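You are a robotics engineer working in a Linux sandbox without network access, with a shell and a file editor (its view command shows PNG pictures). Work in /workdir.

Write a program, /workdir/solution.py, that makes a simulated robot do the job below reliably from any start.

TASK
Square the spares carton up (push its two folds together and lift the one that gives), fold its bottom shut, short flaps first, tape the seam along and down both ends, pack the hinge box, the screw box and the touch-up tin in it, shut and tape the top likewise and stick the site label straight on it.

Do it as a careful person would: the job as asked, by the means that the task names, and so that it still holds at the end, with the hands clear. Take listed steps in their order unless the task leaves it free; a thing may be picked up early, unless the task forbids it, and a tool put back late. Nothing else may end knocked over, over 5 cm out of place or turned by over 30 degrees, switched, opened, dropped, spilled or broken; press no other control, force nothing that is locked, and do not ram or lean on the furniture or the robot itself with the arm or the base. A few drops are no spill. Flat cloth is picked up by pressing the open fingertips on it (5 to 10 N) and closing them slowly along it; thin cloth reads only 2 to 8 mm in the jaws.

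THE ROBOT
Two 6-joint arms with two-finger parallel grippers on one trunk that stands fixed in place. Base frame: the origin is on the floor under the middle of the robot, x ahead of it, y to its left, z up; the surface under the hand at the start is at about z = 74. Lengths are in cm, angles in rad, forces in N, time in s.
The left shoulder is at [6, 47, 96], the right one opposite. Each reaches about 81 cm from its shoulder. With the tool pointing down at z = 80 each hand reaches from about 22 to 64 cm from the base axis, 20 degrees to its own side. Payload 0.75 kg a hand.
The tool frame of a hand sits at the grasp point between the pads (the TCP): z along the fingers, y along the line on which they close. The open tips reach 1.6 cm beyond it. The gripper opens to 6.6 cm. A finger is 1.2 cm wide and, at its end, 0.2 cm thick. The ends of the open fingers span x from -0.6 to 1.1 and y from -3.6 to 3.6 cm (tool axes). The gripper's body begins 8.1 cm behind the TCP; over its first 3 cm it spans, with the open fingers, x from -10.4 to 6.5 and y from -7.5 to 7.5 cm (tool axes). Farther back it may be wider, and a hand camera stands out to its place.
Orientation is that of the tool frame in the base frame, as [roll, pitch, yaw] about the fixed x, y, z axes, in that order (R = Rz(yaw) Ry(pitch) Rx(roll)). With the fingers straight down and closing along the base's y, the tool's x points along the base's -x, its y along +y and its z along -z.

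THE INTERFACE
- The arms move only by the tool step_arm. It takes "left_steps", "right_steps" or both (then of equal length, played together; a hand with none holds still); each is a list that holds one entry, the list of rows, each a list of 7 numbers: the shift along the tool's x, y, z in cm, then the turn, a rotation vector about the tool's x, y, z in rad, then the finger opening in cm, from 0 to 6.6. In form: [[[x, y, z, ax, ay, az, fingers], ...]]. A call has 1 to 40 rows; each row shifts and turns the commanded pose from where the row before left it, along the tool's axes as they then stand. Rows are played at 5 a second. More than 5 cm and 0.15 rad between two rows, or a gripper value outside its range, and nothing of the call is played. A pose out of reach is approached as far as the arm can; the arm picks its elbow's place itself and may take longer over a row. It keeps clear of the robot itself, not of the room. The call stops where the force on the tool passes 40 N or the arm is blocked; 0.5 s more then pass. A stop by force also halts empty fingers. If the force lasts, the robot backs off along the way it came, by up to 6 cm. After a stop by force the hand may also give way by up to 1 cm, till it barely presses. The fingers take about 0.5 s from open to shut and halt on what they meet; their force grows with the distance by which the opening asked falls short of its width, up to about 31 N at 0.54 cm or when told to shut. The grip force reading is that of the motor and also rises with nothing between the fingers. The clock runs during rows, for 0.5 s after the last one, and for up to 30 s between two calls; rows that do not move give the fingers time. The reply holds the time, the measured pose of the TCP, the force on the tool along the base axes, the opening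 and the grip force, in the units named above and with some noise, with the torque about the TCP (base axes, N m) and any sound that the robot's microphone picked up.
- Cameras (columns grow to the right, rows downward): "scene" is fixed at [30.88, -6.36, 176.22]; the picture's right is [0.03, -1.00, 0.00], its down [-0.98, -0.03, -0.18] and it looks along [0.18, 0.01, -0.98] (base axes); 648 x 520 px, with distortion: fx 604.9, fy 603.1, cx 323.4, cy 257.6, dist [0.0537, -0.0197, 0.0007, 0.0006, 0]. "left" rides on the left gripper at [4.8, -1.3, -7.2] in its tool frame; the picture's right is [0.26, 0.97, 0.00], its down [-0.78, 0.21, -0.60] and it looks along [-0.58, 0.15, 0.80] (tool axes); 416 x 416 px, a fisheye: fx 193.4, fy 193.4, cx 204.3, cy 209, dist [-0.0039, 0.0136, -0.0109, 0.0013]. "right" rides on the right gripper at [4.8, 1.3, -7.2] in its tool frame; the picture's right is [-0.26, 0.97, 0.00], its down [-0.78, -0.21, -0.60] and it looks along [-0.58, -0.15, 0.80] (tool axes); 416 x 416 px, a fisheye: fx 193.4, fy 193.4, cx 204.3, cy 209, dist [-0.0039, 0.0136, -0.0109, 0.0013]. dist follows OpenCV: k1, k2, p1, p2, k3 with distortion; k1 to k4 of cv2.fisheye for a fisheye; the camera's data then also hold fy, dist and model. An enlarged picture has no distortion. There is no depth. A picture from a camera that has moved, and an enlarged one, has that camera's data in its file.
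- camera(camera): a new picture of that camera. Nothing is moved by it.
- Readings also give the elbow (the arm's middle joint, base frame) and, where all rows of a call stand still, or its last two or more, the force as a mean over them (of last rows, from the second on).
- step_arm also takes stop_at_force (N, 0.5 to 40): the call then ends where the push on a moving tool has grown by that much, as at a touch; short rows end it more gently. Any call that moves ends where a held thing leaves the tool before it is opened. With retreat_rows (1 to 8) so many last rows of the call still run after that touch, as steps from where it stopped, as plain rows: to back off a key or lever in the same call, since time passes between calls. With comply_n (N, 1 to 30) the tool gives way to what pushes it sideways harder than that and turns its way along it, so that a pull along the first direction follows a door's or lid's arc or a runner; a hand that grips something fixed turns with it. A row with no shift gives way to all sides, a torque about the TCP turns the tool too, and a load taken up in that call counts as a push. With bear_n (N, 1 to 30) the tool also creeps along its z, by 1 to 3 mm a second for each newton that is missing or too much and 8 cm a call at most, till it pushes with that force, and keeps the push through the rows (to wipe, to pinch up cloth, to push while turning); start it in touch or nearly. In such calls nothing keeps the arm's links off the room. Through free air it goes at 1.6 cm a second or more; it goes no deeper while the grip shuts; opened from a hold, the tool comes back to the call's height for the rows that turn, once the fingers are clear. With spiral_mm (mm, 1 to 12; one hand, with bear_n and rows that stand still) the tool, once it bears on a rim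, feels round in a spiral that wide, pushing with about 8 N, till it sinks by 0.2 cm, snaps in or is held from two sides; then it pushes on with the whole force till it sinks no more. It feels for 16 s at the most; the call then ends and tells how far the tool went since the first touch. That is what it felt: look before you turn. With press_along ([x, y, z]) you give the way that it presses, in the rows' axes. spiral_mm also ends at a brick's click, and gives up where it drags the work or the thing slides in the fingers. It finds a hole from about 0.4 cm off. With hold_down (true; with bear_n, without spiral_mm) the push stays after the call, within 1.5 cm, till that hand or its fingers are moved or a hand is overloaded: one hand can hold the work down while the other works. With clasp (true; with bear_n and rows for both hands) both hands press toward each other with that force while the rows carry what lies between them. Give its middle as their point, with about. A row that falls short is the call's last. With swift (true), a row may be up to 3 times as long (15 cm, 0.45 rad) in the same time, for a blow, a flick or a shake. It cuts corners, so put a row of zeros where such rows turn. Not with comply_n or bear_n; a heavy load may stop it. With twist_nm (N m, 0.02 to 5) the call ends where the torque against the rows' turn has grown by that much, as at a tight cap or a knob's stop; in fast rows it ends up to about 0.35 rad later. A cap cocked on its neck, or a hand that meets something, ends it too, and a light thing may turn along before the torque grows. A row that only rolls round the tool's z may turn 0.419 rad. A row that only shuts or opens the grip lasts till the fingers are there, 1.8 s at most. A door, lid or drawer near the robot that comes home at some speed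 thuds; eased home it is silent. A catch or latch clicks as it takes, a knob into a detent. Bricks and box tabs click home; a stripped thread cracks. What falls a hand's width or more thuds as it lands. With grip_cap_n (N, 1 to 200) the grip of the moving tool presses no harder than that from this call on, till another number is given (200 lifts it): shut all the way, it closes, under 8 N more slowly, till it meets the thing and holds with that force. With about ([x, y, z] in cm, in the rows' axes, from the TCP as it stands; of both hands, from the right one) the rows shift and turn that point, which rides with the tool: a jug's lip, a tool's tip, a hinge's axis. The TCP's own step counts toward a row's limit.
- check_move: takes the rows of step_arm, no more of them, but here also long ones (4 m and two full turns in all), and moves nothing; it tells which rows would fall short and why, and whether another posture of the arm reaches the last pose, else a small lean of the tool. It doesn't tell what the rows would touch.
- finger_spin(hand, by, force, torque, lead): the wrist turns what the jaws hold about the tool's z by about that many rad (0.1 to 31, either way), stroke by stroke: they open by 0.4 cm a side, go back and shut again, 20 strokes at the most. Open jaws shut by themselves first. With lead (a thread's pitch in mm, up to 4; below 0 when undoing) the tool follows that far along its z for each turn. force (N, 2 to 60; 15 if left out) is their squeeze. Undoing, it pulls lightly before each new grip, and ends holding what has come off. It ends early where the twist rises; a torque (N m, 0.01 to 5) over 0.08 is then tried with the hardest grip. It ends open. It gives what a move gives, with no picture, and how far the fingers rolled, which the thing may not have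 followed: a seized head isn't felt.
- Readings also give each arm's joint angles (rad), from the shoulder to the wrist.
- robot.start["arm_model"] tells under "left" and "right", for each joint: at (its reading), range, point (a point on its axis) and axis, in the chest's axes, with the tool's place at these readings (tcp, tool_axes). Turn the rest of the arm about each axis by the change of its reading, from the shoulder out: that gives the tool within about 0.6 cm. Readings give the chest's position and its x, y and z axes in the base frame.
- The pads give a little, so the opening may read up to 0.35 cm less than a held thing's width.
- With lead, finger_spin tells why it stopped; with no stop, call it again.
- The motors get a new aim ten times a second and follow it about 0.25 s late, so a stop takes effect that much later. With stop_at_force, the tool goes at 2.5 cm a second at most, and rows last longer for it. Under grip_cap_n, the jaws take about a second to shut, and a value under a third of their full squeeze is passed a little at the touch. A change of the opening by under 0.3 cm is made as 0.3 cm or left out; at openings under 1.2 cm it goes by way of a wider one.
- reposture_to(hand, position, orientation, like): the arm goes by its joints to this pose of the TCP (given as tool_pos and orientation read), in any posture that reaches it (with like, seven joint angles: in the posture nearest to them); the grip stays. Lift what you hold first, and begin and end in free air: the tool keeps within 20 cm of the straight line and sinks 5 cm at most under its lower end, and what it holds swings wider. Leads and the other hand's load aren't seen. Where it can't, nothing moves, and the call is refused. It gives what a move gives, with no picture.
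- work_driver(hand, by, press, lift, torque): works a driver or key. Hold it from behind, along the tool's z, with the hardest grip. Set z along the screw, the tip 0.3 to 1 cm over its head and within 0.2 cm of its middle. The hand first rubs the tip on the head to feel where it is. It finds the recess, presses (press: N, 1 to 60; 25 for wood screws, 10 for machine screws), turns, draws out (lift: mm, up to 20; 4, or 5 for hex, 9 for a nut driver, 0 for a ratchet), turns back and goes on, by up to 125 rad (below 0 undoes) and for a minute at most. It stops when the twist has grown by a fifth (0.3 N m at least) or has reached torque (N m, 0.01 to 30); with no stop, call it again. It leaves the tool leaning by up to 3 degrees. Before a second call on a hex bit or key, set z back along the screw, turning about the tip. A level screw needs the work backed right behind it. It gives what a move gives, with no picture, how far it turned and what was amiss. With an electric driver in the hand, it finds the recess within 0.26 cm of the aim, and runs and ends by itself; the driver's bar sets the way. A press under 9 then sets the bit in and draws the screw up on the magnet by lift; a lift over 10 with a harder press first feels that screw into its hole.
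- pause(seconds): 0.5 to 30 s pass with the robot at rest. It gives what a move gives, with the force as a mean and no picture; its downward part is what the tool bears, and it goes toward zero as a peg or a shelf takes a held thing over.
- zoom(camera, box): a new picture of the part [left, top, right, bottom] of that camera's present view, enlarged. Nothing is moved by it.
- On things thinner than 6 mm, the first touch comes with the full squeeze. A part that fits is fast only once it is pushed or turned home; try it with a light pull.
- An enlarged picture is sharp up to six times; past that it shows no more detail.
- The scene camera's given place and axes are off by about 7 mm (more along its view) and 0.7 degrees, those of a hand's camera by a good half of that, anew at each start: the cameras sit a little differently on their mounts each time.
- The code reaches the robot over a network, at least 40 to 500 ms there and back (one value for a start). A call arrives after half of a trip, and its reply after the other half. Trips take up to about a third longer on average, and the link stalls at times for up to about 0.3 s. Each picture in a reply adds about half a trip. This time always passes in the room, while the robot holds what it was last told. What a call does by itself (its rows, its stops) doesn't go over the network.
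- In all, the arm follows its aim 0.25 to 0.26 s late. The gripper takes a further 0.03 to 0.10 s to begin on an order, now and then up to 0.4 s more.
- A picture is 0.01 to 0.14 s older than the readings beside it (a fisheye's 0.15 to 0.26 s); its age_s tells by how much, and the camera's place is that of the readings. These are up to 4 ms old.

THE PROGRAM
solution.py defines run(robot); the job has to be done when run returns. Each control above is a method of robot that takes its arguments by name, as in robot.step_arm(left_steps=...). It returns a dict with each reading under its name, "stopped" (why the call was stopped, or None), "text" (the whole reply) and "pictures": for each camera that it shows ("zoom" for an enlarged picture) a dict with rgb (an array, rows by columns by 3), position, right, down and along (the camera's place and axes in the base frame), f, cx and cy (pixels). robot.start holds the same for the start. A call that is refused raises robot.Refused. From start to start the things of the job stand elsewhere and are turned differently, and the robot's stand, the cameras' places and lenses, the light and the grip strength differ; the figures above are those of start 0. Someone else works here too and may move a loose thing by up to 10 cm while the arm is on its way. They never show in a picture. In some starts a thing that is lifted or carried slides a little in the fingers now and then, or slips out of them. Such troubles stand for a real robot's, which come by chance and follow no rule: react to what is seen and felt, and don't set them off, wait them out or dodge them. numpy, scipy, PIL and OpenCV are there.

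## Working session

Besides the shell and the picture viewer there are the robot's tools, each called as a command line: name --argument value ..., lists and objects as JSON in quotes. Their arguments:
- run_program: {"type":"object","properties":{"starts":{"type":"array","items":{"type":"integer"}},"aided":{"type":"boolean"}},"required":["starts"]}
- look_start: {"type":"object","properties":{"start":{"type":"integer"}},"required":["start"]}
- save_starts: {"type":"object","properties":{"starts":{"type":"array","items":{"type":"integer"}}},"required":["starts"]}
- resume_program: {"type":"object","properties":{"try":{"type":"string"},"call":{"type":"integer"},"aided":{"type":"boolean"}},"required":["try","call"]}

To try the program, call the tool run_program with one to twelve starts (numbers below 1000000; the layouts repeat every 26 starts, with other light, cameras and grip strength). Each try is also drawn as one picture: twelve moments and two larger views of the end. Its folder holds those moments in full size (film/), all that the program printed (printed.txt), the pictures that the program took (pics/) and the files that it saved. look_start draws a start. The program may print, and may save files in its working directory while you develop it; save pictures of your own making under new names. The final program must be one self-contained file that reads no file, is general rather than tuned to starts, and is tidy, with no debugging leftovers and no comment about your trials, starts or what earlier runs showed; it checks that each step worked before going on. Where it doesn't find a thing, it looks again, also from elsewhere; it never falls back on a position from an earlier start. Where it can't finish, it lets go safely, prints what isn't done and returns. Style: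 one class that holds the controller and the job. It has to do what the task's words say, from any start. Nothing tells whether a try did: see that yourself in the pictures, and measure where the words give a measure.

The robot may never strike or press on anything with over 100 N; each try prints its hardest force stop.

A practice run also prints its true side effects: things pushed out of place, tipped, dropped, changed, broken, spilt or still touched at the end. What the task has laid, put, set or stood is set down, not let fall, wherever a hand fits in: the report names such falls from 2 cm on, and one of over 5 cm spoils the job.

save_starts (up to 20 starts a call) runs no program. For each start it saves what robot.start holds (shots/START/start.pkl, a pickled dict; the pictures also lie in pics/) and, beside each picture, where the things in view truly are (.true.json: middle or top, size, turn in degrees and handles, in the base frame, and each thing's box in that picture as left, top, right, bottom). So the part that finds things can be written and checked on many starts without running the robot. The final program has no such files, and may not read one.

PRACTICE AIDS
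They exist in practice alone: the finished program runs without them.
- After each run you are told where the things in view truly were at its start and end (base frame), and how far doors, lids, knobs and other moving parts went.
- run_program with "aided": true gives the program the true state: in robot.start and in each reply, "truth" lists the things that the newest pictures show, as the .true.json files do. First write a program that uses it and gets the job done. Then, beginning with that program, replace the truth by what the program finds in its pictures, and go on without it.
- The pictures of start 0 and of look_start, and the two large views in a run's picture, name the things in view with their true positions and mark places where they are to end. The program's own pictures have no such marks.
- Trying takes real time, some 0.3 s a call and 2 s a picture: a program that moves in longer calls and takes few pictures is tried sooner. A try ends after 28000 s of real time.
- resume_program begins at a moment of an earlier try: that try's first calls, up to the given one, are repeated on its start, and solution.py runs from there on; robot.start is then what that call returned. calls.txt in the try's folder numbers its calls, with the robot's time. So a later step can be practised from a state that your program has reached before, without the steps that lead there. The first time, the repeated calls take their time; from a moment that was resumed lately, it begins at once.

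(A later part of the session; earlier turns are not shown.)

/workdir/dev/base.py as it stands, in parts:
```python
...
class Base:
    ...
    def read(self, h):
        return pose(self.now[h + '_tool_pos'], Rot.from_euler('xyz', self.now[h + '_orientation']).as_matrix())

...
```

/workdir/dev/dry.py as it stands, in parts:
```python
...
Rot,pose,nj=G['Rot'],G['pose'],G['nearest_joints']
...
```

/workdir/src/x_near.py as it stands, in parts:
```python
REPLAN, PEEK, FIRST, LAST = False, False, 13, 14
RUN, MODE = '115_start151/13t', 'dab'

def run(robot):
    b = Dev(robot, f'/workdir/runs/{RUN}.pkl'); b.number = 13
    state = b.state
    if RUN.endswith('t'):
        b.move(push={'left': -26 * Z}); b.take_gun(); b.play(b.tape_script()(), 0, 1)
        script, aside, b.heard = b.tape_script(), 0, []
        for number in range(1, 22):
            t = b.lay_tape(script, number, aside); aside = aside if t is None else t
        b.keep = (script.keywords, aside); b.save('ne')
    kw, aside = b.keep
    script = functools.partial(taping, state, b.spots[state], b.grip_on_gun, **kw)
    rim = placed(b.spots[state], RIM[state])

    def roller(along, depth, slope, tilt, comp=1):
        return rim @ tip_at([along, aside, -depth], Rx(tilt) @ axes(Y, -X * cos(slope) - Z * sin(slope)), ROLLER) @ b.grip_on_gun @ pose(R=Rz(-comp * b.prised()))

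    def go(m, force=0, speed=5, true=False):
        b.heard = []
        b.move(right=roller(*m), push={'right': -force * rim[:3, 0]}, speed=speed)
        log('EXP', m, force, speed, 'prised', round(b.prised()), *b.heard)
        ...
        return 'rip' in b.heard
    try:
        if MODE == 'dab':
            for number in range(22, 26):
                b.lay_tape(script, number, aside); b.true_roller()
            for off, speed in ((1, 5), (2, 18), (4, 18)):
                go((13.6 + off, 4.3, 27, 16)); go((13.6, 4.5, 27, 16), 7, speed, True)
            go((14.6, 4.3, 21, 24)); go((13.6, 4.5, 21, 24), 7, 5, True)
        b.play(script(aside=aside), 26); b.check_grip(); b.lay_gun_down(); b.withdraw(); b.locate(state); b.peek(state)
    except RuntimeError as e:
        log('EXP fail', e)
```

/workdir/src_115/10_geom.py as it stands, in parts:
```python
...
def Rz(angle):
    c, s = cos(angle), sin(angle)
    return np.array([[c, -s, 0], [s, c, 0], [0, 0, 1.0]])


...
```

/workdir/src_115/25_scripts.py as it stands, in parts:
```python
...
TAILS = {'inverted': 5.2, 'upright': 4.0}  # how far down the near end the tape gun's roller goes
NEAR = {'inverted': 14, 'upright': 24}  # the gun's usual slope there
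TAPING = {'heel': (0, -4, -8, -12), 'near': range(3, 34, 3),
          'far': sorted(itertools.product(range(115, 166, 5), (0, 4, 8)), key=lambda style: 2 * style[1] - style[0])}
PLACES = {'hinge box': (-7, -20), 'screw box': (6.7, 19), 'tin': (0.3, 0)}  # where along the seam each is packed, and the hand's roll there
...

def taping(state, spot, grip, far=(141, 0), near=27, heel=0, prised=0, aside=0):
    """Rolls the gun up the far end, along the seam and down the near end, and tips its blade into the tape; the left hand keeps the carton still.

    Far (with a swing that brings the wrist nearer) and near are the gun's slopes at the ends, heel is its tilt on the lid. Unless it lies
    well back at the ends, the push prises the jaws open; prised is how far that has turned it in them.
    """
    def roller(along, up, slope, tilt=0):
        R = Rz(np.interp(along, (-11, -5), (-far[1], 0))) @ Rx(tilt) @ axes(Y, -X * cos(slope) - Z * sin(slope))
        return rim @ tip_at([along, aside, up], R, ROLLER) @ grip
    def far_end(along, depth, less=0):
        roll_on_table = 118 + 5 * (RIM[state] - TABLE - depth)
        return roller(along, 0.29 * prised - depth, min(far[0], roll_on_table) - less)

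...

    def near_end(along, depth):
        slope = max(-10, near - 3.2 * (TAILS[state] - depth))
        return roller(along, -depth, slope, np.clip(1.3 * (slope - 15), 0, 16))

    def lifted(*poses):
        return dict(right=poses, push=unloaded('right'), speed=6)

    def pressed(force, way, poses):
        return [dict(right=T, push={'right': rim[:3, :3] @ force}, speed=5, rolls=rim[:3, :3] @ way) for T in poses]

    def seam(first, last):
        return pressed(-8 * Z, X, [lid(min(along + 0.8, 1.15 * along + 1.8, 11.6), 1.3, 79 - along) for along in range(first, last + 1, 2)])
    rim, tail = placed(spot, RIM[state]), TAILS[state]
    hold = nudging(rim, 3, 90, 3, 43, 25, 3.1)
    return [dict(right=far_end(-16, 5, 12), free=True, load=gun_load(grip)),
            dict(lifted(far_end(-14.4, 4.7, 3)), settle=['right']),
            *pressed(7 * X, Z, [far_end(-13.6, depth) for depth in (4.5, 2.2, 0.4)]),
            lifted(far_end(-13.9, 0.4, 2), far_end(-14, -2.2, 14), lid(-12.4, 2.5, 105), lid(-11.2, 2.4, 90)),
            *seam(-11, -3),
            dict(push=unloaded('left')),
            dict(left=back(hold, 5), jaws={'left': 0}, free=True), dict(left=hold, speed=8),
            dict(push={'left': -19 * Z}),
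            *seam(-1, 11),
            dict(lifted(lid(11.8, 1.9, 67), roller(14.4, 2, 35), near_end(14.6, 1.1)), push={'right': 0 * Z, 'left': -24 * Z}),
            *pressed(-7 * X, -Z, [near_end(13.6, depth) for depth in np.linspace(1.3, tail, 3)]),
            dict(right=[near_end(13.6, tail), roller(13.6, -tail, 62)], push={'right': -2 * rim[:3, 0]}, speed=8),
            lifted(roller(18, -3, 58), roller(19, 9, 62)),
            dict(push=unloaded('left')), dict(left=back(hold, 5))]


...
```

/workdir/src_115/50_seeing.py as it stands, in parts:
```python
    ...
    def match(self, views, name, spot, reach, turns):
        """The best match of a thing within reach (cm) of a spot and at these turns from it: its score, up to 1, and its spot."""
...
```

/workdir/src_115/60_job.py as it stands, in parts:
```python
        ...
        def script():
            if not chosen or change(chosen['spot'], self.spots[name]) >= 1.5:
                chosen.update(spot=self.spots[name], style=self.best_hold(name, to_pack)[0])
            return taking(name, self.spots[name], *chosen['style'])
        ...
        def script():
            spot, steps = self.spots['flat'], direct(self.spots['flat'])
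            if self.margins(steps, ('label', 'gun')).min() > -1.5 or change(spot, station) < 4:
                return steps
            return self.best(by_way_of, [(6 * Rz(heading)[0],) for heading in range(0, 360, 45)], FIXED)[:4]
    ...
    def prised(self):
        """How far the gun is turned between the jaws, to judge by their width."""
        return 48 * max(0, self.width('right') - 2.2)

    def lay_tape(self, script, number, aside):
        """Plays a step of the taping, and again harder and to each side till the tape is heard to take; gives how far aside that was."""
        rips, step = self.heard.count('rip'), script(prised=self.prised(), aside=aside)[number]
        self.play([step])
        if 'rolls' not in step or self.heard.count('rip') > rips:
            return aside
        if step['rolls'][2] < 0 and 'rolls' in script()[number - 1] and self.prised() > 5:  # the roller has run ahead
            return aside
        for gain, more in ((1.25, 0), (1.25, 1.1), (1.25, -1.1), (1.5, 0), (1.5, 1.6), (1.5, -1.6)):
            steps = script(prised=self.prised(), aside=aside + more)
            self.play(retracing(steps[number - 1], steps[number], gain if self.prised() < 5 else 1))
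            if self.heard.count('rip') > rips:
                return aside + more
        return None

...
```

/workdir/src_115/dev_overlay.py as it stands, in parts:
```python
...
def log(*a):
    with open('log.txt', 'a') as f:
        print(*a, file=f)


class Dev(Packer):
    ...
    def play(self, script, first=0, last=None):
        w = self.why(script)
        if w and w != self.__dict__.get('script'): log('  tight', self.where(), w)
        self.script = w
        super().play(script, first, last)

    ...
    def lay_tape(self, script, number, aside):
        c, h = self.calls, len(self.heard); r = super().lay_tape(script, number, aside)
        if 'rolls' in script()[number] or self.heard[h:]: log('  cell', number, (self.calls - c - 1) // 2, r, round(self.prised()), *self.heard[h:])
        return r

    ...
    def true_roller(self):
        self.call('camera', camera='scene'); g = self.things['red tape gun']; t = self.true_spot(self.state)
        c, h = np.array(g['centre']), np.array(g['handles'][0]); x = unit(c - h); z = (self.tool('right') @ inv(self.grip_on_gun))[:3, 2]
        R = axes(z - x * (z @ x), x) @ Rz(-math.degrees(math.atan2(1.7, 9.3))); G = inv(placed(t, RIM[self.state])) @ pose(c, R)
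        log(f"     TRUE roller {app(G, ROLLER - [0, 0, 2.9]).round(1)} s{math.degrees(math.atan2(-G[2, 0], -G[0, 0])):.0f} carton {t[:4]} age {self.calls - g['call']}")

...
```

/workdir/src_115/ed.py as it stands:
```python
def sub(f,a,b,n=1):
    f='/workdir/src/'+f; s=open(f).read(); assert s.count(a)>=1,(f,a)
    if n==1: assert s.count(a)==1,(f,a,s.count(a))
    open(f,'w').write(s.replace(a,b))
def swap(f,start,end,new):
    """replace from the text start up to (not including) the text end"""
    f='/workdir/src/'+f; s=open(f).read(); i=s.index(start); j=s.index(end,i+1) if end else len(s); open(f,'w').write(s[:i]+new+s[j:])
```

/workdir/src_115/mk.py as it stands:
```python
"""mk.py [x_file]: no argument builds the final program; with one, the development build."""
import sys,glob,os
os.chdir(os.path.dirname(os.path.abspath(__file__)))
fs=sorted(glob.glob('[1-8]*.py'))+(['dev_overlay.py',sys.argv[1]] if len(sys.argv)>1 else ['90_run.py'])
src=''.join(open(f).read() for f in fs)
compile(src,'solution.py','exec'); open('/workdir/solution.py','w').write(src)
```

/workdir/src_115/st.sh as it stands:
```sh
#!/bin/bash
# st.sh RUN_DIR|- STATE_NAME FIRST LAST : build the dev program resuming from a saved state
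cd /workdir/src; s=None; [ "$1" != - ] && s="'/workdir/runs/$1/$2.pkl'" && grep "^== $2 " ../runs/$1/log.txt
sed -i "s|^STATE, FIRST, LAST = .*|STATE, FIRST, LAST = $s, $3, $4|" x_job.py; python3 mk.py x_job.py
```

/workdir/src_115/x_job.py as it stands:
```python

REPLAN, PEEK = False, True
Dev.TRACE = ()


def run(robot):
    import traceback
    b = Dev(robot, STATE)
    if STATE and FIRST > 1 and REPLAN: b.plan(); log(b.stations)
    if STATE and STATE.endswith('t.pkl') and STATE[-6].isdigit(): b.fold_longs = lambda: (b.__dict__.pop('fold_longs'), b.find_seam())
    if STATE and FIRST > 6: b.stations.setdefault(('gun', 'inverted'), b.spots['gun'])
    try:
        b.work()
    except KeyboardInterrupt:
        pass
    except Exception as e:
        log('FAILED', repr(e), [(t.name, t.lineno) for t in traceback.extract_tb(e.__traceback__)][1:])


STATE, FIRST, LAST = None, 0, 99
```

View /tmp/a.png

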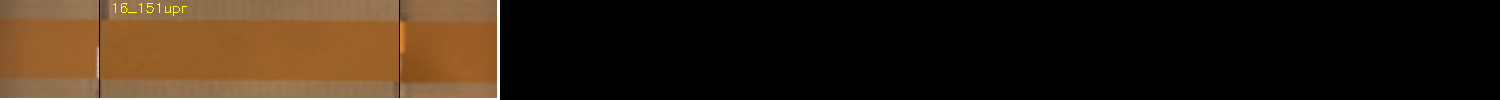

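```bash
cd /workdir/src; cat dry.py; cat dryall.sh; cat > /tmp/e1.py <<'E'
from ed import *
sub('25_scripts.py', """NEAR = {'inverted': 14, 'upright': 24}  # the gun's usual slope there
TAPING = {'heel': (0, -4, -8, -12), 'near': range(3, 34, 3),
""", """NEAR = {'inverted': (14, 0), 'upright': (24, 12)}  # the gun's usual slope and tilt there
TAPING = {'heel': (0, -4, -8, -12),
          'near': sorted(itertools.product(range(3, 34, 3), (0, 12, 24)), key=lambda style: style[0] + 0.27 * style[1]),
""")
sub('25_scripts.py', "far=(141, 0), near=27, heel=0", "far=(141, 0), near=(27, 12), heel=0")
sub('25_scripts.py', """        slope = max(-10, near - 3.2 * (TAILS[state] - depth))
        return roller(along, -depth, slope, np.clip(1.3 * (slope - 15), 0, 16))
""", """        return roller(along, -depth, max(-10, near[0] - 3.2 * (tail - depth)), near[1]) @ pose(R=Rz(-prised))
""")
E
PYTHONPATH=. python3 /tmp/e1.py
python3 - <<'E'
s=open('/workdir/src/x_near.py').read()
s=s.replace("RUN, MODE = '115_start151/13t', 'dab'","RUN, MODE = '116_start151/ne', 'low'")
s=s.replace("    kw, aside = b.keep\n","    kw, aside = b.keep\n    if MODE == 'low': kw['near'] = (18, 24)\n")
s=s.replace("        b.play(script(aside=aside), 26)","        if MODE == 'low':\n            for number in range(22, 26):\n                b.lay_tape(script, number, aside); b.true_roller()\n        b.play(script(aside=aside, prised=b.prised()), 26)")
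open('/workdir/src/x_near.py','w').write(s)
E
python3 mk.py x_near.py
```

```text
"""Whole job on a stand-in robot with perception stubbed: python3 dry.py LAYOUTS (uses ../solution.py dev build)."""
import sys,os,pickle,time,traceback,numpy as np
sys.path.insert(0,'/workdir/src'); import fake
LAY=pickle.load(open('/workdir/layouts.pkl','rb'))
src=compile(open('/workdir/solution.py').read(),'solution.py','exec')
for i in map(int,sys.argv[1:]):
    os.makedirs(f'/tmp/dry/{i}',exist_ok=True); os.chdir(f'/tmp/dry/{i}')
    if os.path.exists('log.txt'): os.remove('log.txt')
    G={'__name__':'solution'}; exec(src,G); Dev=G['Dev']; G['STIFFNESS']=G['STIFFNESS']*1e4; G['TRAIL_UP']=G['TRAIL_UP']*0; G['TRAIL_DOWN']=G['TRAIL_DOWN']*0
    class Dry(Dev):
        def survey(s):
            sp,(f,l)=LAY[i]
            f=20.7 if i in (16,19) else 35.7 if i in (12,13,24) else 30.7 if i in (0,20,25) else 25.7
            if i==1: l=48
            s.edges=(f,l)
            for n,v in sp.items(): s.note(n,v)
            s.withdraw()
        def check_grip(s): pass
        def look(s,c): return {'camera':c}
        def seam(s,*a): return (0,0,0)
        def find(s,n,*a,**k): s.note(n,s.spots[n]); return True
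        def seek(s,n,*a,**k): return (1 if n==s.state else 0), s.spots[n]
        def call(s,name,**k):
            r=Dev.call(s,name,**k); s.heard+=['rip','snap']; return r
        def width(s,h):
            if s.jaw[h]>0: return s.jaw[h]
            f=sys._getframe(1)
            if f.f_code.co_name=='check_width': return G['GOODS'][f.f_locals['name']][1]
            return 2.2 if f.f_code.co_name=='take_gun' or s.load[h]['weight'] else 0.25
        def confirm(s,*a): pass
        def taped(s,*a): return True
        def shows(s,*a): return 0
        def label_error(s,*a): return np.zeros(3)
    if os.path.exists('/workdir/src/dry_extra.py'): exec(open('/workdir/src/dry_extra.py').read())
    G['Dev']=Dry; G['STATE'],G['FIRST'],G['LAST'],G['PEEK']=None,0,99,False; G['print']=lambda *a,**k: print(*a,**k) if k else None
    f=fake.Fake(G,pickle.load(open(f'/workdir/shots/{i}/start.pkl','rb'))); t=time.time()
    G['run'](f)
    bad=[l.strip()[:230] for l in open('log.txt') if l.startswith(('FAILED','TROUBLE','  tight'))]
    bad=list(dict.fromkeys(bad))
    print(i,round(f.t),'s cpu',round(time.time()-t),*['\n    '+x for x in bad],flush=True)
#!/bin/bash
cd /workdir/src; export OMP_NUM_THREADS=1; a=(); b=(); n=0
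for i in ${@:-$(seq 0 25)}; do ((n++%2)) && b+=($i) || a+=($i); done
timeout 560 python3 dry.py ${a[@]} >/tmp/o1 2>&1 & timeout 560 python3 dry.py ${b[@]} >/tmp/o2 2>&1; wait
cat /tmp/o1 /tmp/o2 | awk '/^[0-9]+ [0-9]+ s cpu/{h=$1; n++; next} {if(h!=""){printf "\n%s:",h; h=""}; printf "%s",$0} END{print "\n" n " run"}' | sed -e 's/  */ /g' -e 's/tight //g' -e 's/:[0-9][0-9]* / /g' | cut -c1-${W:-300}
```

resume_program --try "116_start151" --call 501 --aided true

```text
start 151: the program ran to its end; ended at 1181 s after 43 calls; force stops 0; side effects: none; picture: runs/117_start151/film.png
truly, at the start (base frame, cm): hinge box middle [43.1, 3.4, 75.8], turned 21.0 degrees; spares carton inside top [40.5, -16.5, 82.8], turned -90.0 degrees; screw box middle [30.5, -0.3, 75.9], turned -119.0 degrees; touch-up tin middle [29.7, 16.7, 76.0], turned 47.0 degrees; site label middle [55.5, 8.0, 81.5], turned -90.0 degrees; spares carton back bottom flap middle [35.6, -33.5, 75.2], turned to 0.0 degrees (shut 90.0, open 0.0); spares carton back wall middle [45.0, -33.5, 75.2], turned to 178.0 degrees (shut 90.0, open 0.0); spares carton front bottom flap middle [35.6, -16.5, 74.2], turned to 0.0 degrees (shut 90.0, open 0.0); spares carton back top flap middle [54.4, -33.5, 75.2], turned to 0.0 degrees (shut 90.0, open 0.0); spares carton left bottom flap middle [36.0, -13.0, 74.9], turned to 0.0 degrees (shut 90.0, open 0.0); spares carton left wall middle [45.0, -13.0, 74.9], turned to 2.0 degrees (shut 90.0, open 0.0); spares carton front top flap middle [54.4, -16.5, 74.2], turned to 0.0 degrees (shut 90.0, open 0.0); spares carton left top flap middle [54.0, -13.0, 74.9], turned to 0.0 degrees (shut 90.0, open 0.0); label feeder middle [58.1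, 8.0, 77.7], turned -90.0 degrees; red tape gun middle [45.9, -58.3, 76.9], turned 5.0 degrees; carton leaflet middle [79.9, -25.0, 87.3], turned -90.0 degrees
truly, at the end (base frame, cm): spares carton middle [36.9, -19.2, 79.2], turned 147.0 degrees; site label middle [55.5, 8.0, 81.5], turned -90.0 degrees; spares carton front top flap middle [39.2, -15.6, 84.3], turned to 90.2 degrees (shut 90.0, open 0.0); spares carton left top flap middle [47.9, -16.3, 83.9], turned to 90.0 degrees (shut 90.0, open 0.0); red tape gun middle [47.1, -58.2, 76.9], turned 5.0 degrees; spares carton right top flap middle [34.9, -7.4, 83.9], turned to 90.0 degrees (shut 90.0, open 0.0); spares carton left wall middle [51.6, -18.5, 79.2], turned to 87.9 degrees (shut 90.0, open 0.0); spares carton back top flap middle [43.5, -8.0, 84.3], turned to 90.3 degrees (shut 90.0, open 0.0)
truly, parts that move: spares carton back bottom flap turns from 90 (shut) to 0 (open) degrees: 0 at the start, 0 to 0 on the way, 0 at the end; spares carton back wall turns from 90 (shut) to 0 (open) degrees: 178 at the start, 92.1 to 178 on the way, 92.1 at the end; spares carton front bottom flap turns from 90 (shut) to 0 (open) degrees: 0 at the start, 0 to 0 on the way, 0 at the end; spares carton back top flap turns from 90 (shut) to 0 (open) degrees: 0 at the start, 0 to 90.3 on the way, 90.3 at the end; spares carton left bottom flap turns from 90 (shut) to 0 (open) degrees: 0 at the start, 0 to 0 on the way, 0 at the end; spares carton left wall turns from 90 (shut) to 0 (open) degrees: 2 at the start, 2 to 87.9 on the way, 87.9 at the end; spares carton front top flap turns from 90 (shut) to 0 (open) degrees: 0 at the start, 0 to 90.3 on the way, 90.2 at the end; spares carton left top flap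 turns from 90 (shut) to 0 (open) degrees: 0 at the start, 0 to 90 on the way, 90 at the end
```

```bash
cd /workdir; awk '/\[502\]/,/slip/' runs/117_start151/log.txt | sed -e 's/  */ /g' -e 's/\[ /[/g' -e 's/carton.*//' | cut -c1-170
```

```text
[502] lay_tape:2021 L p[42.1 -4.1 86.3] e[-0.2 0. 0.1] F[-1. 2. 23.] w0.0 R p[16.9 7.9 88.3] e[-0. -0.2 -0.3] F[0. -7. -2.] w2.2 roller [14.5 0.2 -1.3] aim [14.6 -0. -1.1
 TRUE roller [14.7 0.7 -1.3] s8 
[504] lay_tape:2021 R p[17.6 7.4 88.6] e[-0.2 -0.1 -0. ] F[-6. 10. -8.] w2.21 roller [13.6 0. -1.1] aim [13.6 0. -1.3] s8
[505] lay_tape:2028 R p[17.7 7.3 88.4] e[-0.1 -0.3 -0.1] F[0. 5. -8.] w2.21
[506] lay_tape:2028 R p[18.7 7.1 88. ] e[0.9 -0.4 -0.1] F[-5. 4. -1.] w2.39 roller [12.5 0.1 -1.4] aim [13.5 -0.1 -1.7] s7
[507] lay_tape:2028 R p[18.2 7.1 87.7] e[0.4 -0.4 -0.4] F[0. -0. -2.] w2.38
[508] lay_tape:2028 R p[17. 6.5 87.9] e[-0.2 -0.2 -0.2] F[-7. 4. -0.] w2.38 roller [12.9 0.3 0.6] aim [12.8 -0. 0.7] s0
[509] lay_tape:2028 R p[17. 6.4 87.7] e[-0.3 -0.3 -0.4] F[-1. -0. -2.] w2.38
[510] lay_tape:2028 R p[18.2 8.1 88.2] e[-0.2 -0.3 0.1] F[-7. 7. 0.] w2.38 roller [12.9 -1.7 0.6] aim [12.8 -2.1 0.6] s1
[511] lay_tape:2028 R p[18.1 8. 87.6] e[-0.4 -0.5 -0.5] F[-2. -3. 0.] w2.38
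[512] lay_tape:2028 R p[17.7 7.4 88.1] e[-0.1 -0.2 0. ] F[-7. 6. -2.] w2.38 roller [12.8 -0.7 0.5] aim [12.8 -1. 0.6] s1
[513] lay_tape:2028 R p[17.7 7.3 87.8] e[-0.1 -0.3 -0.3] F[-0. 2. -3.] w2.38
[514] lay_tape:2028 R p[17. 6. 88.] e[0.1 -0.2 -0.1] F[-6. 4. -2.] w2.41 roller [12.7 0.9 0.4] aim [12.8 0.6 0.6] s1
[515] lay_tape:2028 R p[17. 6. 87.7] e[0. -0.2 -0.3] F[-0. 1. -2.] w2.41
[516] lay_tape:2028 R p[18.6 8.7 88. ] e[-0.2 -0.2 -0.1] F[-8. 5. -1.] w2.41 roller [12.8 -2.4 0.7] aim [12.8 -2.8 1. ] s-0
 cell 23 6 None 10
 TRUE roller [14. -1.5 -2.2] s10 
[518] lay_tape:2021 R p[18.6 7.5 88.5] e[0. -0.2 0.1] F[-6. 12. -8.] w2.45 roller [12.5 -0.9 0.1] aim [12.5 -1.2 0.1] s4
 cell 24 0 0.0 12
 TRUE roller [13.9 0. -3.1] s15 
[520] lay_tape:2021 R p[19.1 7.5 87.9] e[-0.2 -0.2 -0.2] F[-7. -2. -1.] w2.47 roller [12.2 -1. -1.1] aim [12.1 -1.4 -0.8] s6
 cell 25 0 0.0 13
 TRUE roller [13.9 -0. -4.3] s17 
[522] R p[26.8 -1.3 97.5] e[0.7 -0.5 -0.1] F[2. 7. -8.] w2.41 roller [12.1 0.2 -3.9] aim [13.6 0. -4. ] s60
 NOTE 523 heard: snap
[523] R p[21.3 2.1 110. ] e[-0.3 0. -0.5] F[-0. 0. -9.] w2.39 roller [19. 0.3 8.5] aim [19. -0. 9.] s61
[524] L p[42.1 -4.2 86.4] e[-0.2 -0.1 0.2] F[-1. 1. 2.] w0.0
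[525] L p[42.7 -0.5 90.5] e[-0.1 0.2 0.6] F[6. -6. -2.] w0.0
 slip [0.15 0.1 0.32 0.29 0.26 0.26] roller [-0.49 0. -5.12] swing 14.5
```

```bash
cd /workdir/src; cat > /tmp/e1.py <<'E'
from ed import *
sub('25_scripts.py', "(0, 12, 24)), key=lambda style: style[0] + 0.27 * style[1]),", "(0, 12)), key=lambda style: style[0] + 0.3 * style[1]),")
sub('25_scripts.py', """    def near_end(along, depth):
        return roller(along, -depth, max(-10, near[0] - 3.2 * (tail - depth)), near[1]) @ pose(R=Rz(-prised))
""", """    def near_end(along, depth):
        return roller(along, -depth, max(-10, near[0] - 3.2 * (tail - depth)), near[1]) @ pose(R=Rz(-prised))

    def cutting(along, up, slope):
        return roller(along, up, slope) @ pose(R=Rz(-prised))
""")
sub('25_scripts.py', """roller(13.6, -tail, 62)], push={'right': -2 * rim[:3, 0]}, speed=8),
            lifted(roller(18, -3, 58), roller(19, 9, 62)),""", """cutting(13.6, -tail, 62)], push={'right': -2 * rim[:3, 0]}, speed=8),
            lifted(cutting(18, -3, 58), cutting(19, 9, 62)),""")
sub('60_job.py', "if step['rolls'][2] < 0 and 'rolls' in script()[number - 1] and self.prised() > 5:", "if step['rolls'][2] < 0 and all('rolls' in script()[number + i] for i in (-1, 1)) and self.prised() > 3:")
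E
PYTHONPATH=. python3 /tmp/e1.py; sed -i "s/^Dev.TRACE = .*/Dev.TRACE = ('lay_tape',)/" x_job.py; ./st.sh 115_start151 13t 13 15
```

```text
== 13t call 431 t 933
```

resume_program --try "115_start151" --call 431 --aided true

```text
start 151: the program ran to its end; ended at 1106 s after 100 calls; force stops 0; side effects: none; picture: runs/118_start151/film.png
truly, at the start (base frame, cm): hinge box middle [43.1, 3.4, 75.8], turned 21.0 degrees; spares carton inside top [40.5, -16.5, 82.8], turned -90.0 degrees; screw box middle [30.5, -0.3, 75.9], turned -119.0 degrees; touch-up tin middle [29.7, 16.7, 76.0], turned 47.0 degrees; site label middle [55.5, 8.0, 81.5], turned -90.0 degrees; spares carton back bottom flap middle [35.6, -33.5, 75.2], turned to 0.0 degrees (shut 90.0, open 0.0); spares carton back wall middle [45.0, -33.5, 75.2], turned to 178.0 degrees (shut 90.0, open 0.0); spares carton front bottom flap middle [35.6, -16.5, 74.2], turned to 0.0 degrees (shut 90.0, open 0.0); spares carton back top flap middle [54.4, -33.5, 75.2], turned to 0.0 degrees (shut 90.0, open 0.0); spares carton left bottom flap middle [36.0, -13.0, 74.9], turned to 0.0 degrees (shut 90.0, open 0.0); spares carton left wall middle [45.0, -13.0, 74.9], turned to 2.0 degrees (shut 90.0, open 0.0); spares carton front top flap middle [54.4, -16.5, 74.2], turned to 0.0 degrees (shut 90.0, open 0.0); spares carton left top flap middle [54.0, -13.0, 74.9], turned to 0.0 degrees (shut 90.0, open 0.0); label feeder middle [58.1, 8.0, 77.7], turned -90.0 degrees; red tape gun middle [45.9, -58.3, 76.9], turned 5.0 degrees; carton leaflet middle [79.9, -25.0, 87.3], turned -90.0 degrees
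truly, at the end (base frame, cm): spares carton middle [36.8, -19.2, 79.2], turned 147.0 degrees; site label middle [55.5, 8.0, 81.5], turned -90.0 degrees; spares carton front top flap middle [39.2, -15.6, 84.3], turned to 90.2 degrees (shut 90.0, open 0.0); spares carton left top flap middle [47.9, -16.2, 83.9], turned to 90.0 degrees (shut 90.0, open 0.0); red tape gun middle [47.7, -58.6, 76.9], turned 5.0 degrees; spares carton right top flap middle [34.9, -7.3, 83.9], turned to 90.0 degrees (shut 90.0, open 0.0); spares carton left wall middle [51.5, -18.5, 79.2], turned to 87.9 degrees (shut 90.0, open 0.0); spares carton back top flap middle [43.5, -8.0, 84.3], turned to 90.3 degrees (shut 90.0, open 0.0)
truly, parts that move: spares carton back bottom flap turns from 90 (shut) to 0 (open) degrees: 0 at the start, 0 to 0 on the way, 0 at the end; spares carton back wall turns from 90 (shut) to 0 (open) degrees: 178 at the start, 92.1 to 178 on the way, 92.1 at the end; spares carton front bottom flap turns from 90 (shut) to 0 (open) degrees: 0 at the start, 0 to 90 on the way, 90 at the end; spares carton back top flap turns from 90 (shut) to 0 (open) degrees: 0 at the start, 0 to 90.3 on the way, 90.3 at the end; spares carton left bottom flap turns from 90 (shut) to 0 (open) degrees: 0 at the start, 0 to 0 on the way, 0 at the end; spares carton left wall turns from 90 (shut) to 0 (open) degrees: 2 at the start, 2 to 87.9 on the way, 87.9 at the end; spares carton front top flap turns from 90 (shut) to 0 (open) degrees: 0 at the start, 0 to 90.3 on the way, 90.2 at the end; spares carton left top flap turns from 90 (shut) to 0 (open) degrees: 0 at the start, 0 to 90 on the way, 90 at the end
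```

```bash
cd /workdir; cat > tr.py <<'E'
"""tr.py RUN_START: compact true-roller trace"""
import sys,re
h=''
for l in open(f'/workdir/runs/{sys.argv[1].replace("_","_start")}/log.txt'):
    l=re.sub(r' +',' ',l.strip()).replace('[ ','[')
    if 'heard' in l: h=l.split('heard:')[1]
    elif 'lay_tape' in l and 'roller' in l: print(l.split()[0],l[l.rindex(' F['):],h,end=''); h=''
    elif 'TRUE' in l: print(' T',l[12:l.index('carton')])
    elif l.startswith(('cell','slip','style','TROUBLE')) and not re.match(r'cell \d+ 0',l): print(l[:100])
E
python3 tr.py 118_151
```

```text
slip [0.48 0.48 0.56 0.49 0.29 0.06] roller [-0.05 0. -0.6 ] swing 2.2
style {'heel': 0, 'near': (24, 12), 'far': (165, 4)}
slip [0.7 0.7 0.7 0.7 0.32 0.22] roller [0.23 0. -0.53] swing 2.0
style {'heel': 0, 'near': (27, 0), 'far': (165, 4)}
[451]  F[-8. 0. -1.] w2.2 roller [-14.5 0.1 -4.6] aim [-14.4 0. -4.7] s144  T [-14. 0.7 -4.3] s144 
[453]  F[4. -5. -2.] w2.2 roller [-13.7 -0.1 -4.6] aim [-13.6 -0. -4.5] s147  rip T [-13.3 0.5 -4.5] s147 
[455]  F[-1. -4. -1.] w2.25 roller [-13.5 0. -3.1] aim [-13.6 0. -2.2] s157  T [-13.4 0.1 -4. ] s154 
[458]  F[-2. -4. -0.] w2.36 roller [-13.2 -0. -2. ] aim [-13.6 0. -1. ] s156  rip T [-13.3 -0.6 -4.5] s148 
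cell 3 2 0 8 rip rip
[460]  F[5. -2. -10.] w2.38 roller [-13.4 -0.1 0.9] aim [-13.6 0. 1.8] s162  rip T [-13.4 -0.7 -1.6] s154 
[462]  F[7. 2. -6.] w2.2 roller [-8.7 -0.2 3. ] aim [-8.6 -0.2 3.1] s98  T [-8.4 -1.5 2.6] s98 
[464]  F[1. 1. 8.] w2.21 roller [-10.4 -0. 1.5] aim [-10.8 0. 1.3] s92  T [-9.4 -1. 1.3] s94 
[467]  F[6. 2. 2.] w2.21 roller [-10.4 0.2 1.5] aim [-10.2 -0. 1.3] s91  rip T [-9.1 -0.8 1.4] s93 
cell 6 2 0 0 rip
[469]  F[6. 2. 1.] w2.21 roller [-9. 0.2 1.5] aim [-8.4 -0. 1.3] s88  T [-8. -0.7 1.3] s90 
[472]  F[5. 2. 3.] w2.2 roller [-8.8 0.4 1.7] aim [-7.9 -0. 1.3] s87  rip T [-8.1 -1. 1.4] s88 
cell 7 2 0 0 rip rip
[474]  F[5. 0. 2.] w2.2 roller [-7.2 0.4 1.7] aim [-6.3 -0. 1.3] s85  rip T [-6.5 -1. 1.4] s86 
[476]  F[6. 2. 2.] w2.2 roller [-5.2 0.3 1.7] aim [-4.2 -0. 1.3] s83  rip T [-4.5 -0.9 1.4] s84 
[478]  F[5. 2. 3.] w2.2 roller [-3.2 0.3 1.7] aim [-2.2 0. 1.3] s81  rip T [-2.6 -0.8 1.3] s81 
[484]  F[4. 1. 3.] w2.2 roller [-1.2 0.1 1.7] aim [-0.2 0. 1.3] s79  rip T [-0.7 -1.1 1.3] s79 
[486]  F[4. 2. 3.] w2.2 roller [0.8 0.2 1.7] aim [1.8 0. 1.3] s76  rip T [1.3 -1.2 1.3] s77 
[488]  F[4. 3. 1.] w2.2 roller [2.9 0.3 1.7] aim [3.8 0. 1.3] s75  rip T [3.4 -0.9 1.4] s75 
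[490]  F[3. 3. 3.] w2.2 roller [4.8 0.2 1.6] aim [5.8 0. 1.3] s72  rip T [5.1 -1. 1.3] s73 
[492]  F[4. 2. 6.] w2.2 roller [6.8 0.2 1.6] aim [7.8 0. 1.3] s70  rip T [7.2 -0.7 1.3] s71 
[494]  F[0. -2. 10.] w2.21 roller [8.3 0.2 1.5] aim [9.8 -0. 1.3] s67  rip T [8.3 -0.8 1.3] s66 
[496]  F[-0. -4. 6.] w2.2 roller [10.4 0.1 1.4] aim [11.7 -0. 1.3] s66  rip T [10.3 -0.5 1.2] s65 
[498]  F[0. -5. -1.] w2.2 roller [14. 0.2 -1.3] aim [14.6 0. -1.1] s17  T [14.2 -0.4 -1.4] s18 
[500]  F[-4. 8. -9.] w2.38 roller [12.4 0.1 -0.8] aim [13.6 0. -1.3] s17  rip T [14.1 0.2 -3.2] s26 
[502]  F[-4. 9. -8.] w2.47 roller [11.8 0. -0.3] aim [12.3 0. -0.3] s15  T [14.1 0.2 -3.5] s27 
[504]  F[-6. 9. -9.] w2.57 roller [11.1 0.1 -0.4] aim [11.5 0. -0.5] s14  rip T [14.1 1.2 -4.3] s29 
[506]  F[-4. 9. -9.] w2.59 roller [9.9 -0. -1.6] aim [8.6 0. -1.6] s45  rip, snap T [14.9 1.2 -3.8] s62 
[508]  F[0. 0. -9.] w2.5 roller [13.5 0.2 11.1] aim [13.7 0. 11.6] s42  T [17.5 0.1 8.9] s56 
slip [0. 0.07 0.29 0.35 0.3 0.27] roller [-1.45 0. -6.73] swing 21.2
```

```bash
cd /workdir/src; cat > /tmp/e1.py <<'E'
from ed import *
sub('25_scripts.py', """TAPING = {'heel': (0, -4, -8, -12),
          'near': sorted(itertools.product(range(3, 34, 3), (0, 12)), key=lambda style: style[0] + 0.3 * style[1]),
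""", """TAPING = {'heel': (0, -4, -8, -12), 'near': list(itertools.product(range(6, 34, 3), (0, 12))),
""")
sub('25_scripts.py', """            *pressed(7 * X, Z, [far_end(-13.6, depth) for depth in (4.5, 2.2, 0.4)]),
""", """            *pressed(7 * X, Z, [far_end(-13.6, 4.5)]),
            *[lifted(far_end(-13.7, 4.5), far_end(-13.8, 2.6))] * (state == 'upright'),
            *pressed(7 * X, Z, [far_end(-13.6, depth) for depth in (2.3, 0.4)]),
""")
sub('25_scripts.py', "*pressed(-7 * X, -Z, [near_end", "*pressed((0.07 * near[0] - 7.4) * X, -Z, [near_end")
sub('60_job.py', "gain if self.prised() < 5 else 1))", "gain if self.prised() < 5 else 1.1))")
E
PYTHONPATH=. python3 /tmp/e1.py;  ./st.sh 115_start151 13t 13 15
```

```text
== 13t call 431 t 933
```

resume_program --try "115_start151" --call 431 --aided true

```text
start 151: the program ran to its end; ended at 1096 s after 92 calls; force stops 0; side effects: none; picture: runs/119_start151/film.png
truly, at the start (base frame, cm): hinge box middle [43.1, 3.4, 75.8], turned 21.0 degrees; spares carton inside top [40.5, -16.5, 82.8], turned -90.0 degrees; screw box middle [30.5, -0.3, 75.9], turned -119.0 degrees; touch-up tin middle [29.7, 16.7, 76.0], turned 47.0 degrees; site label middle [55.5, 8.0, 81.5], turned -90.0 degrees; spares carton back bottom flap middle [35.6, -33.5, 75.2], turned to 0.0 degrees (shut 90.0, open 0.0); spares carton back wall middle [45.0, -33.5, 75.2], turned to 178.0 degrees (shut 90.0, open 0.0); spares carton front bottom flap middle [35.6, -16.5, 74.2], turned to 0.0 degrees (shut 90.0, open 0.0); spares carton back top flap middle [54.4, -33.5, 75.2], turned to 0.0 degrees (shut 90.0, open 0.0); spares carton left bottom flap middle [36.0, -13.0, 74.9], turned to 0.0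 degrees (shut 90.0, open 0.0); spares carton left wall middle [45.0, -13.0, 74.9], turned to 2.0 degrees (shut 90.0, open 0.0); spares carton front top flap middle [54.4, -16.5, 74.2], turned to 0.0 degrees (shut 90.0, open 0.0); spares carton left top flap middle [54.0, -13.0, 74.9], turned to 0.0 degrees (shut 90.0, open 0.0); label feeder middle [58.1, 8.0, 77.7], turned -90.0 degrees; red tape gun middle [45.9, -58.3, 76.9], turned 5.0 degrees; carton leaflet middle [79.9, -25.0, 87.3], turned -90.0 degrees
truly, at the end (base frame, cm): spares carton middle [36.8, -19.2, 79.2], turned 147.0 degrees; site label middle [55.5, 8.0, 81.5], turned -90.0 degrees; spares carton front top flap middle [39.2, -15.6, 84.3], turned to 90.2 degrees (shut 90.0, open 0.0); spares carton left top flap middle [47.9, -16.2, 83.9], turned to 90.0 degrees (shut 90.0, open 0.0); red tape gun middle [47.4, -58.2, 76.9], turned 7.0 degrees; spares carton right top flap middle [34.9, -7.3, 83.9], turned to 90.0 degrees (shut 90.0, open 0.0); spares carton left wall middle [51.5, -18.5, 79.2], turned to 87.9 degrees (shut 90.0, open 0.0); spares carton back top flap middle [43.5, -8.0, 84.3], turned to 90.3 degrees (shut 90.0, open 0.0)
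truly, parts that move: spares carton back bottom flap turns from 90 (shut) to 0 (open) degrees: 0 at the start, 0 to 0 on the way, 0 at the end; spares carton back wall turns from 90 (shut) to 0 (open) degrees: 178 at the start, 92.1 to 178 on the way, 92.1 at the end; spares carton front bottom flap turns from 90 (shut) to 0 (open) degrees: 0 at the start, 0 to 90 on the way, 90 at the end; spares carton back top flap turns from 90 (shut) to 0 (open) degrees: 0 at the start, 0 to 90.3 on the way, 90.3 at the end; spares carton left bottom flap turns from 90 (shut) to 0 (open) degrees: 0 at the start, 0 to 0 on the way, 0 at the end; spares carton left wall turns from 90 (shut) to 0 (open) degrees: 2 at the start, 2 to 87.9 on the way, 87.9 at the end; spares carton front top flap turns from 90 (shut) to 0 (open) degrees: 0 at the start, 0 to 90.3 on the way, 90.2 at the end; spares carton left top flap turns from 90 (shut) to 0 (open) degrees: 0 at the start, 0 to 90 on the way, 90 at the end
```

```bash
cd /workdir; python3 tr.py 119_151; python3 pk.py 118,119
```

```text
slip [0.48 0.48 0.48 0.46 0.24 0.06] roller [-0.06 0. -0.55] swing 2.0
style {'heel': 0, 'near': (24, 12), 'far': (165, 4)}
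slip [0.7 0.69 0.69 0.7 0.38 0.22] roller [0.24 0. -0.48] swing 1.9
style {'heel': 0, 'near': (24, 12), 'far': (165, 4)}
[451]  F[-8. -1. 0.] w2.2 roller [-14.5 0. -4.7] aim [-14.4 0. -4.7] s144  T [-14.1 0.4 -4.6] s144 
[453]  F[7. -4. -1.] w2.2 roller [-13.7 -0.1 -4.5] aim [-13.6 0. -4.5] s147  rip T [-13.3 0.5 -4.4] s147 
[455]  F[-7. 1. 1.] w2.2 roller [-13.7 0.1 -2.7] aim [-13.8 0. -2.6] s157  T [-13.4 0.5 -2.7] s157 
[457]  F[6. -4. -2.] w2.2 roller [-13.7 0.1 -2.5] aim [-13.6 -0. -2.3] s158  rip T [-13.4 0.5 -2.5] s158 
[459]  F[1. -4. -1.] w2.2 roller [-13.7 0.2 -1.1] aim [-13.6 -0. -0.4] s163  rip T [-13.4 0.5 -1.1] s163 
[461]  F[8. 2. -7.] w2.2 roller [-11.2 0.1 2.4] aim [-11.2 -0. 2.4] s90  T [-10.8 0.5 2.4] s90 
[463]  F[2. -0. 5.] w2.2 roller [-11.2 0.3 1.2] aim [-10.9 -0. 1.3] s90  rip T [-10.5 0.7 1.3] s91 
[465]  F[6. 1. -1.] w2.2 roller [-9.1 0.5 1.2] aim [-8.5 0. 1.3] s87  rip T [-8.6 0.7 1.3] s87 
[467]  F[6. 1. -2.] w2.2 roller [-6.8 0.7 1.2] aim [-6.2 -0. 1.3] s85  rip T [-6.1 0.9 1.3] s86 
[469]  F[5. 2. -1.] w2.2 roller [-4.7 0.6 1.2] aim [-4.2 -0. 1.3] s83  rip T [-4.2 0.9 1.3] s83 
[471]  F[5. 2. -1.] w2.2 roller [-2.9 0.6 1.2] aim [-2.2 0. 1.3] s81  rip T [-2.3 1. 1.3] s82 
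[477]  F[5. 3. 0.] w2.2 roller [-0.9 0.6 1.2] aim [-0.2 -0. 1.3] s79  rip T [-0.4 1. 1.3] s79 
[479]  F[5. 2. -0.] w2.2 roller [1. 0.6 1.2] aim [1.8 -0. 1.3] s77  rip T [1.6 1.1 1.3] s77 
[481]  F[5. 3. -1.] w2.2 roller [3.2 0.6 1.2] aim [3.8 -0. 1.3] s75  rip T [3.8 0.9 1.3] s75 
[483]  F[4. 3. 2.] w2.2 roller [5. 0.5 1.2] aim [5.8 0. 1.3] s73  rip T [5.7 0.9 1.3] s73 
[485]  F[4. 3. 2.] w2.2 roller [7.1 0.6 1.2] aim [7.8 -0. 1.3] s71  rip T [7.6 1. 1.3] s71 
[487]  F[-1. -4. 6.] w2.2 roller [8.3 0.6 1.2] aim [9.8 -0. 1.3] s68  rip T [9. 0.8 1.3] s68 
[489]  F[-1. -4. 5.] w2.2 roller [10.5 0.3 1.2] aim [11.6 -0. 1.3] s66  rip T [10.9 0.6 1.2] s66 
[491]  F[-0. -6. -2.] w2.2 roller [14.1 0.4 -1.3] aim [14.6 0. -1.1] s14  T [14.5 0.6 -1.3] s14 
[493]  F[-5. 10. -8.] w2.21 roller [13.2 0.2 -1.2] aim [13.6 0. -1.3] s14  rip T [14. 0.6 -1.8] s16 
[495]  F[-4. 6. -6.] w2.3 roller [12.7 0.1 -2.3] aim [13.5 -0. -2.5] s18  rip T [14. 0.5 -3.6] s23 
[497]  F[-4. 5. -2.] w2.38 roller [12.1 -0.1 -2.5] aim [12.8 -0.3 -2.7] s18  rip T [14. 0.6 -4.4] s26 
[499]  F[-2. 8. -10.] w2.41 roller [11.3 0.2 -3.2] aim [11.1 0. -3. ] s53  snap T [14.8 0.5 -4.2] s64 
[501]  F[0. 1. -8.] w2.41 roller [15.7 0.5 9.7] aim [16.1 0. 10.2] s51  T [19. 0.4 8.5] s61 
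slip [0.11 0.36 0.36 0.32 0.27 0.29] roller [-0.85 0. -4.97] swing 14.8
```

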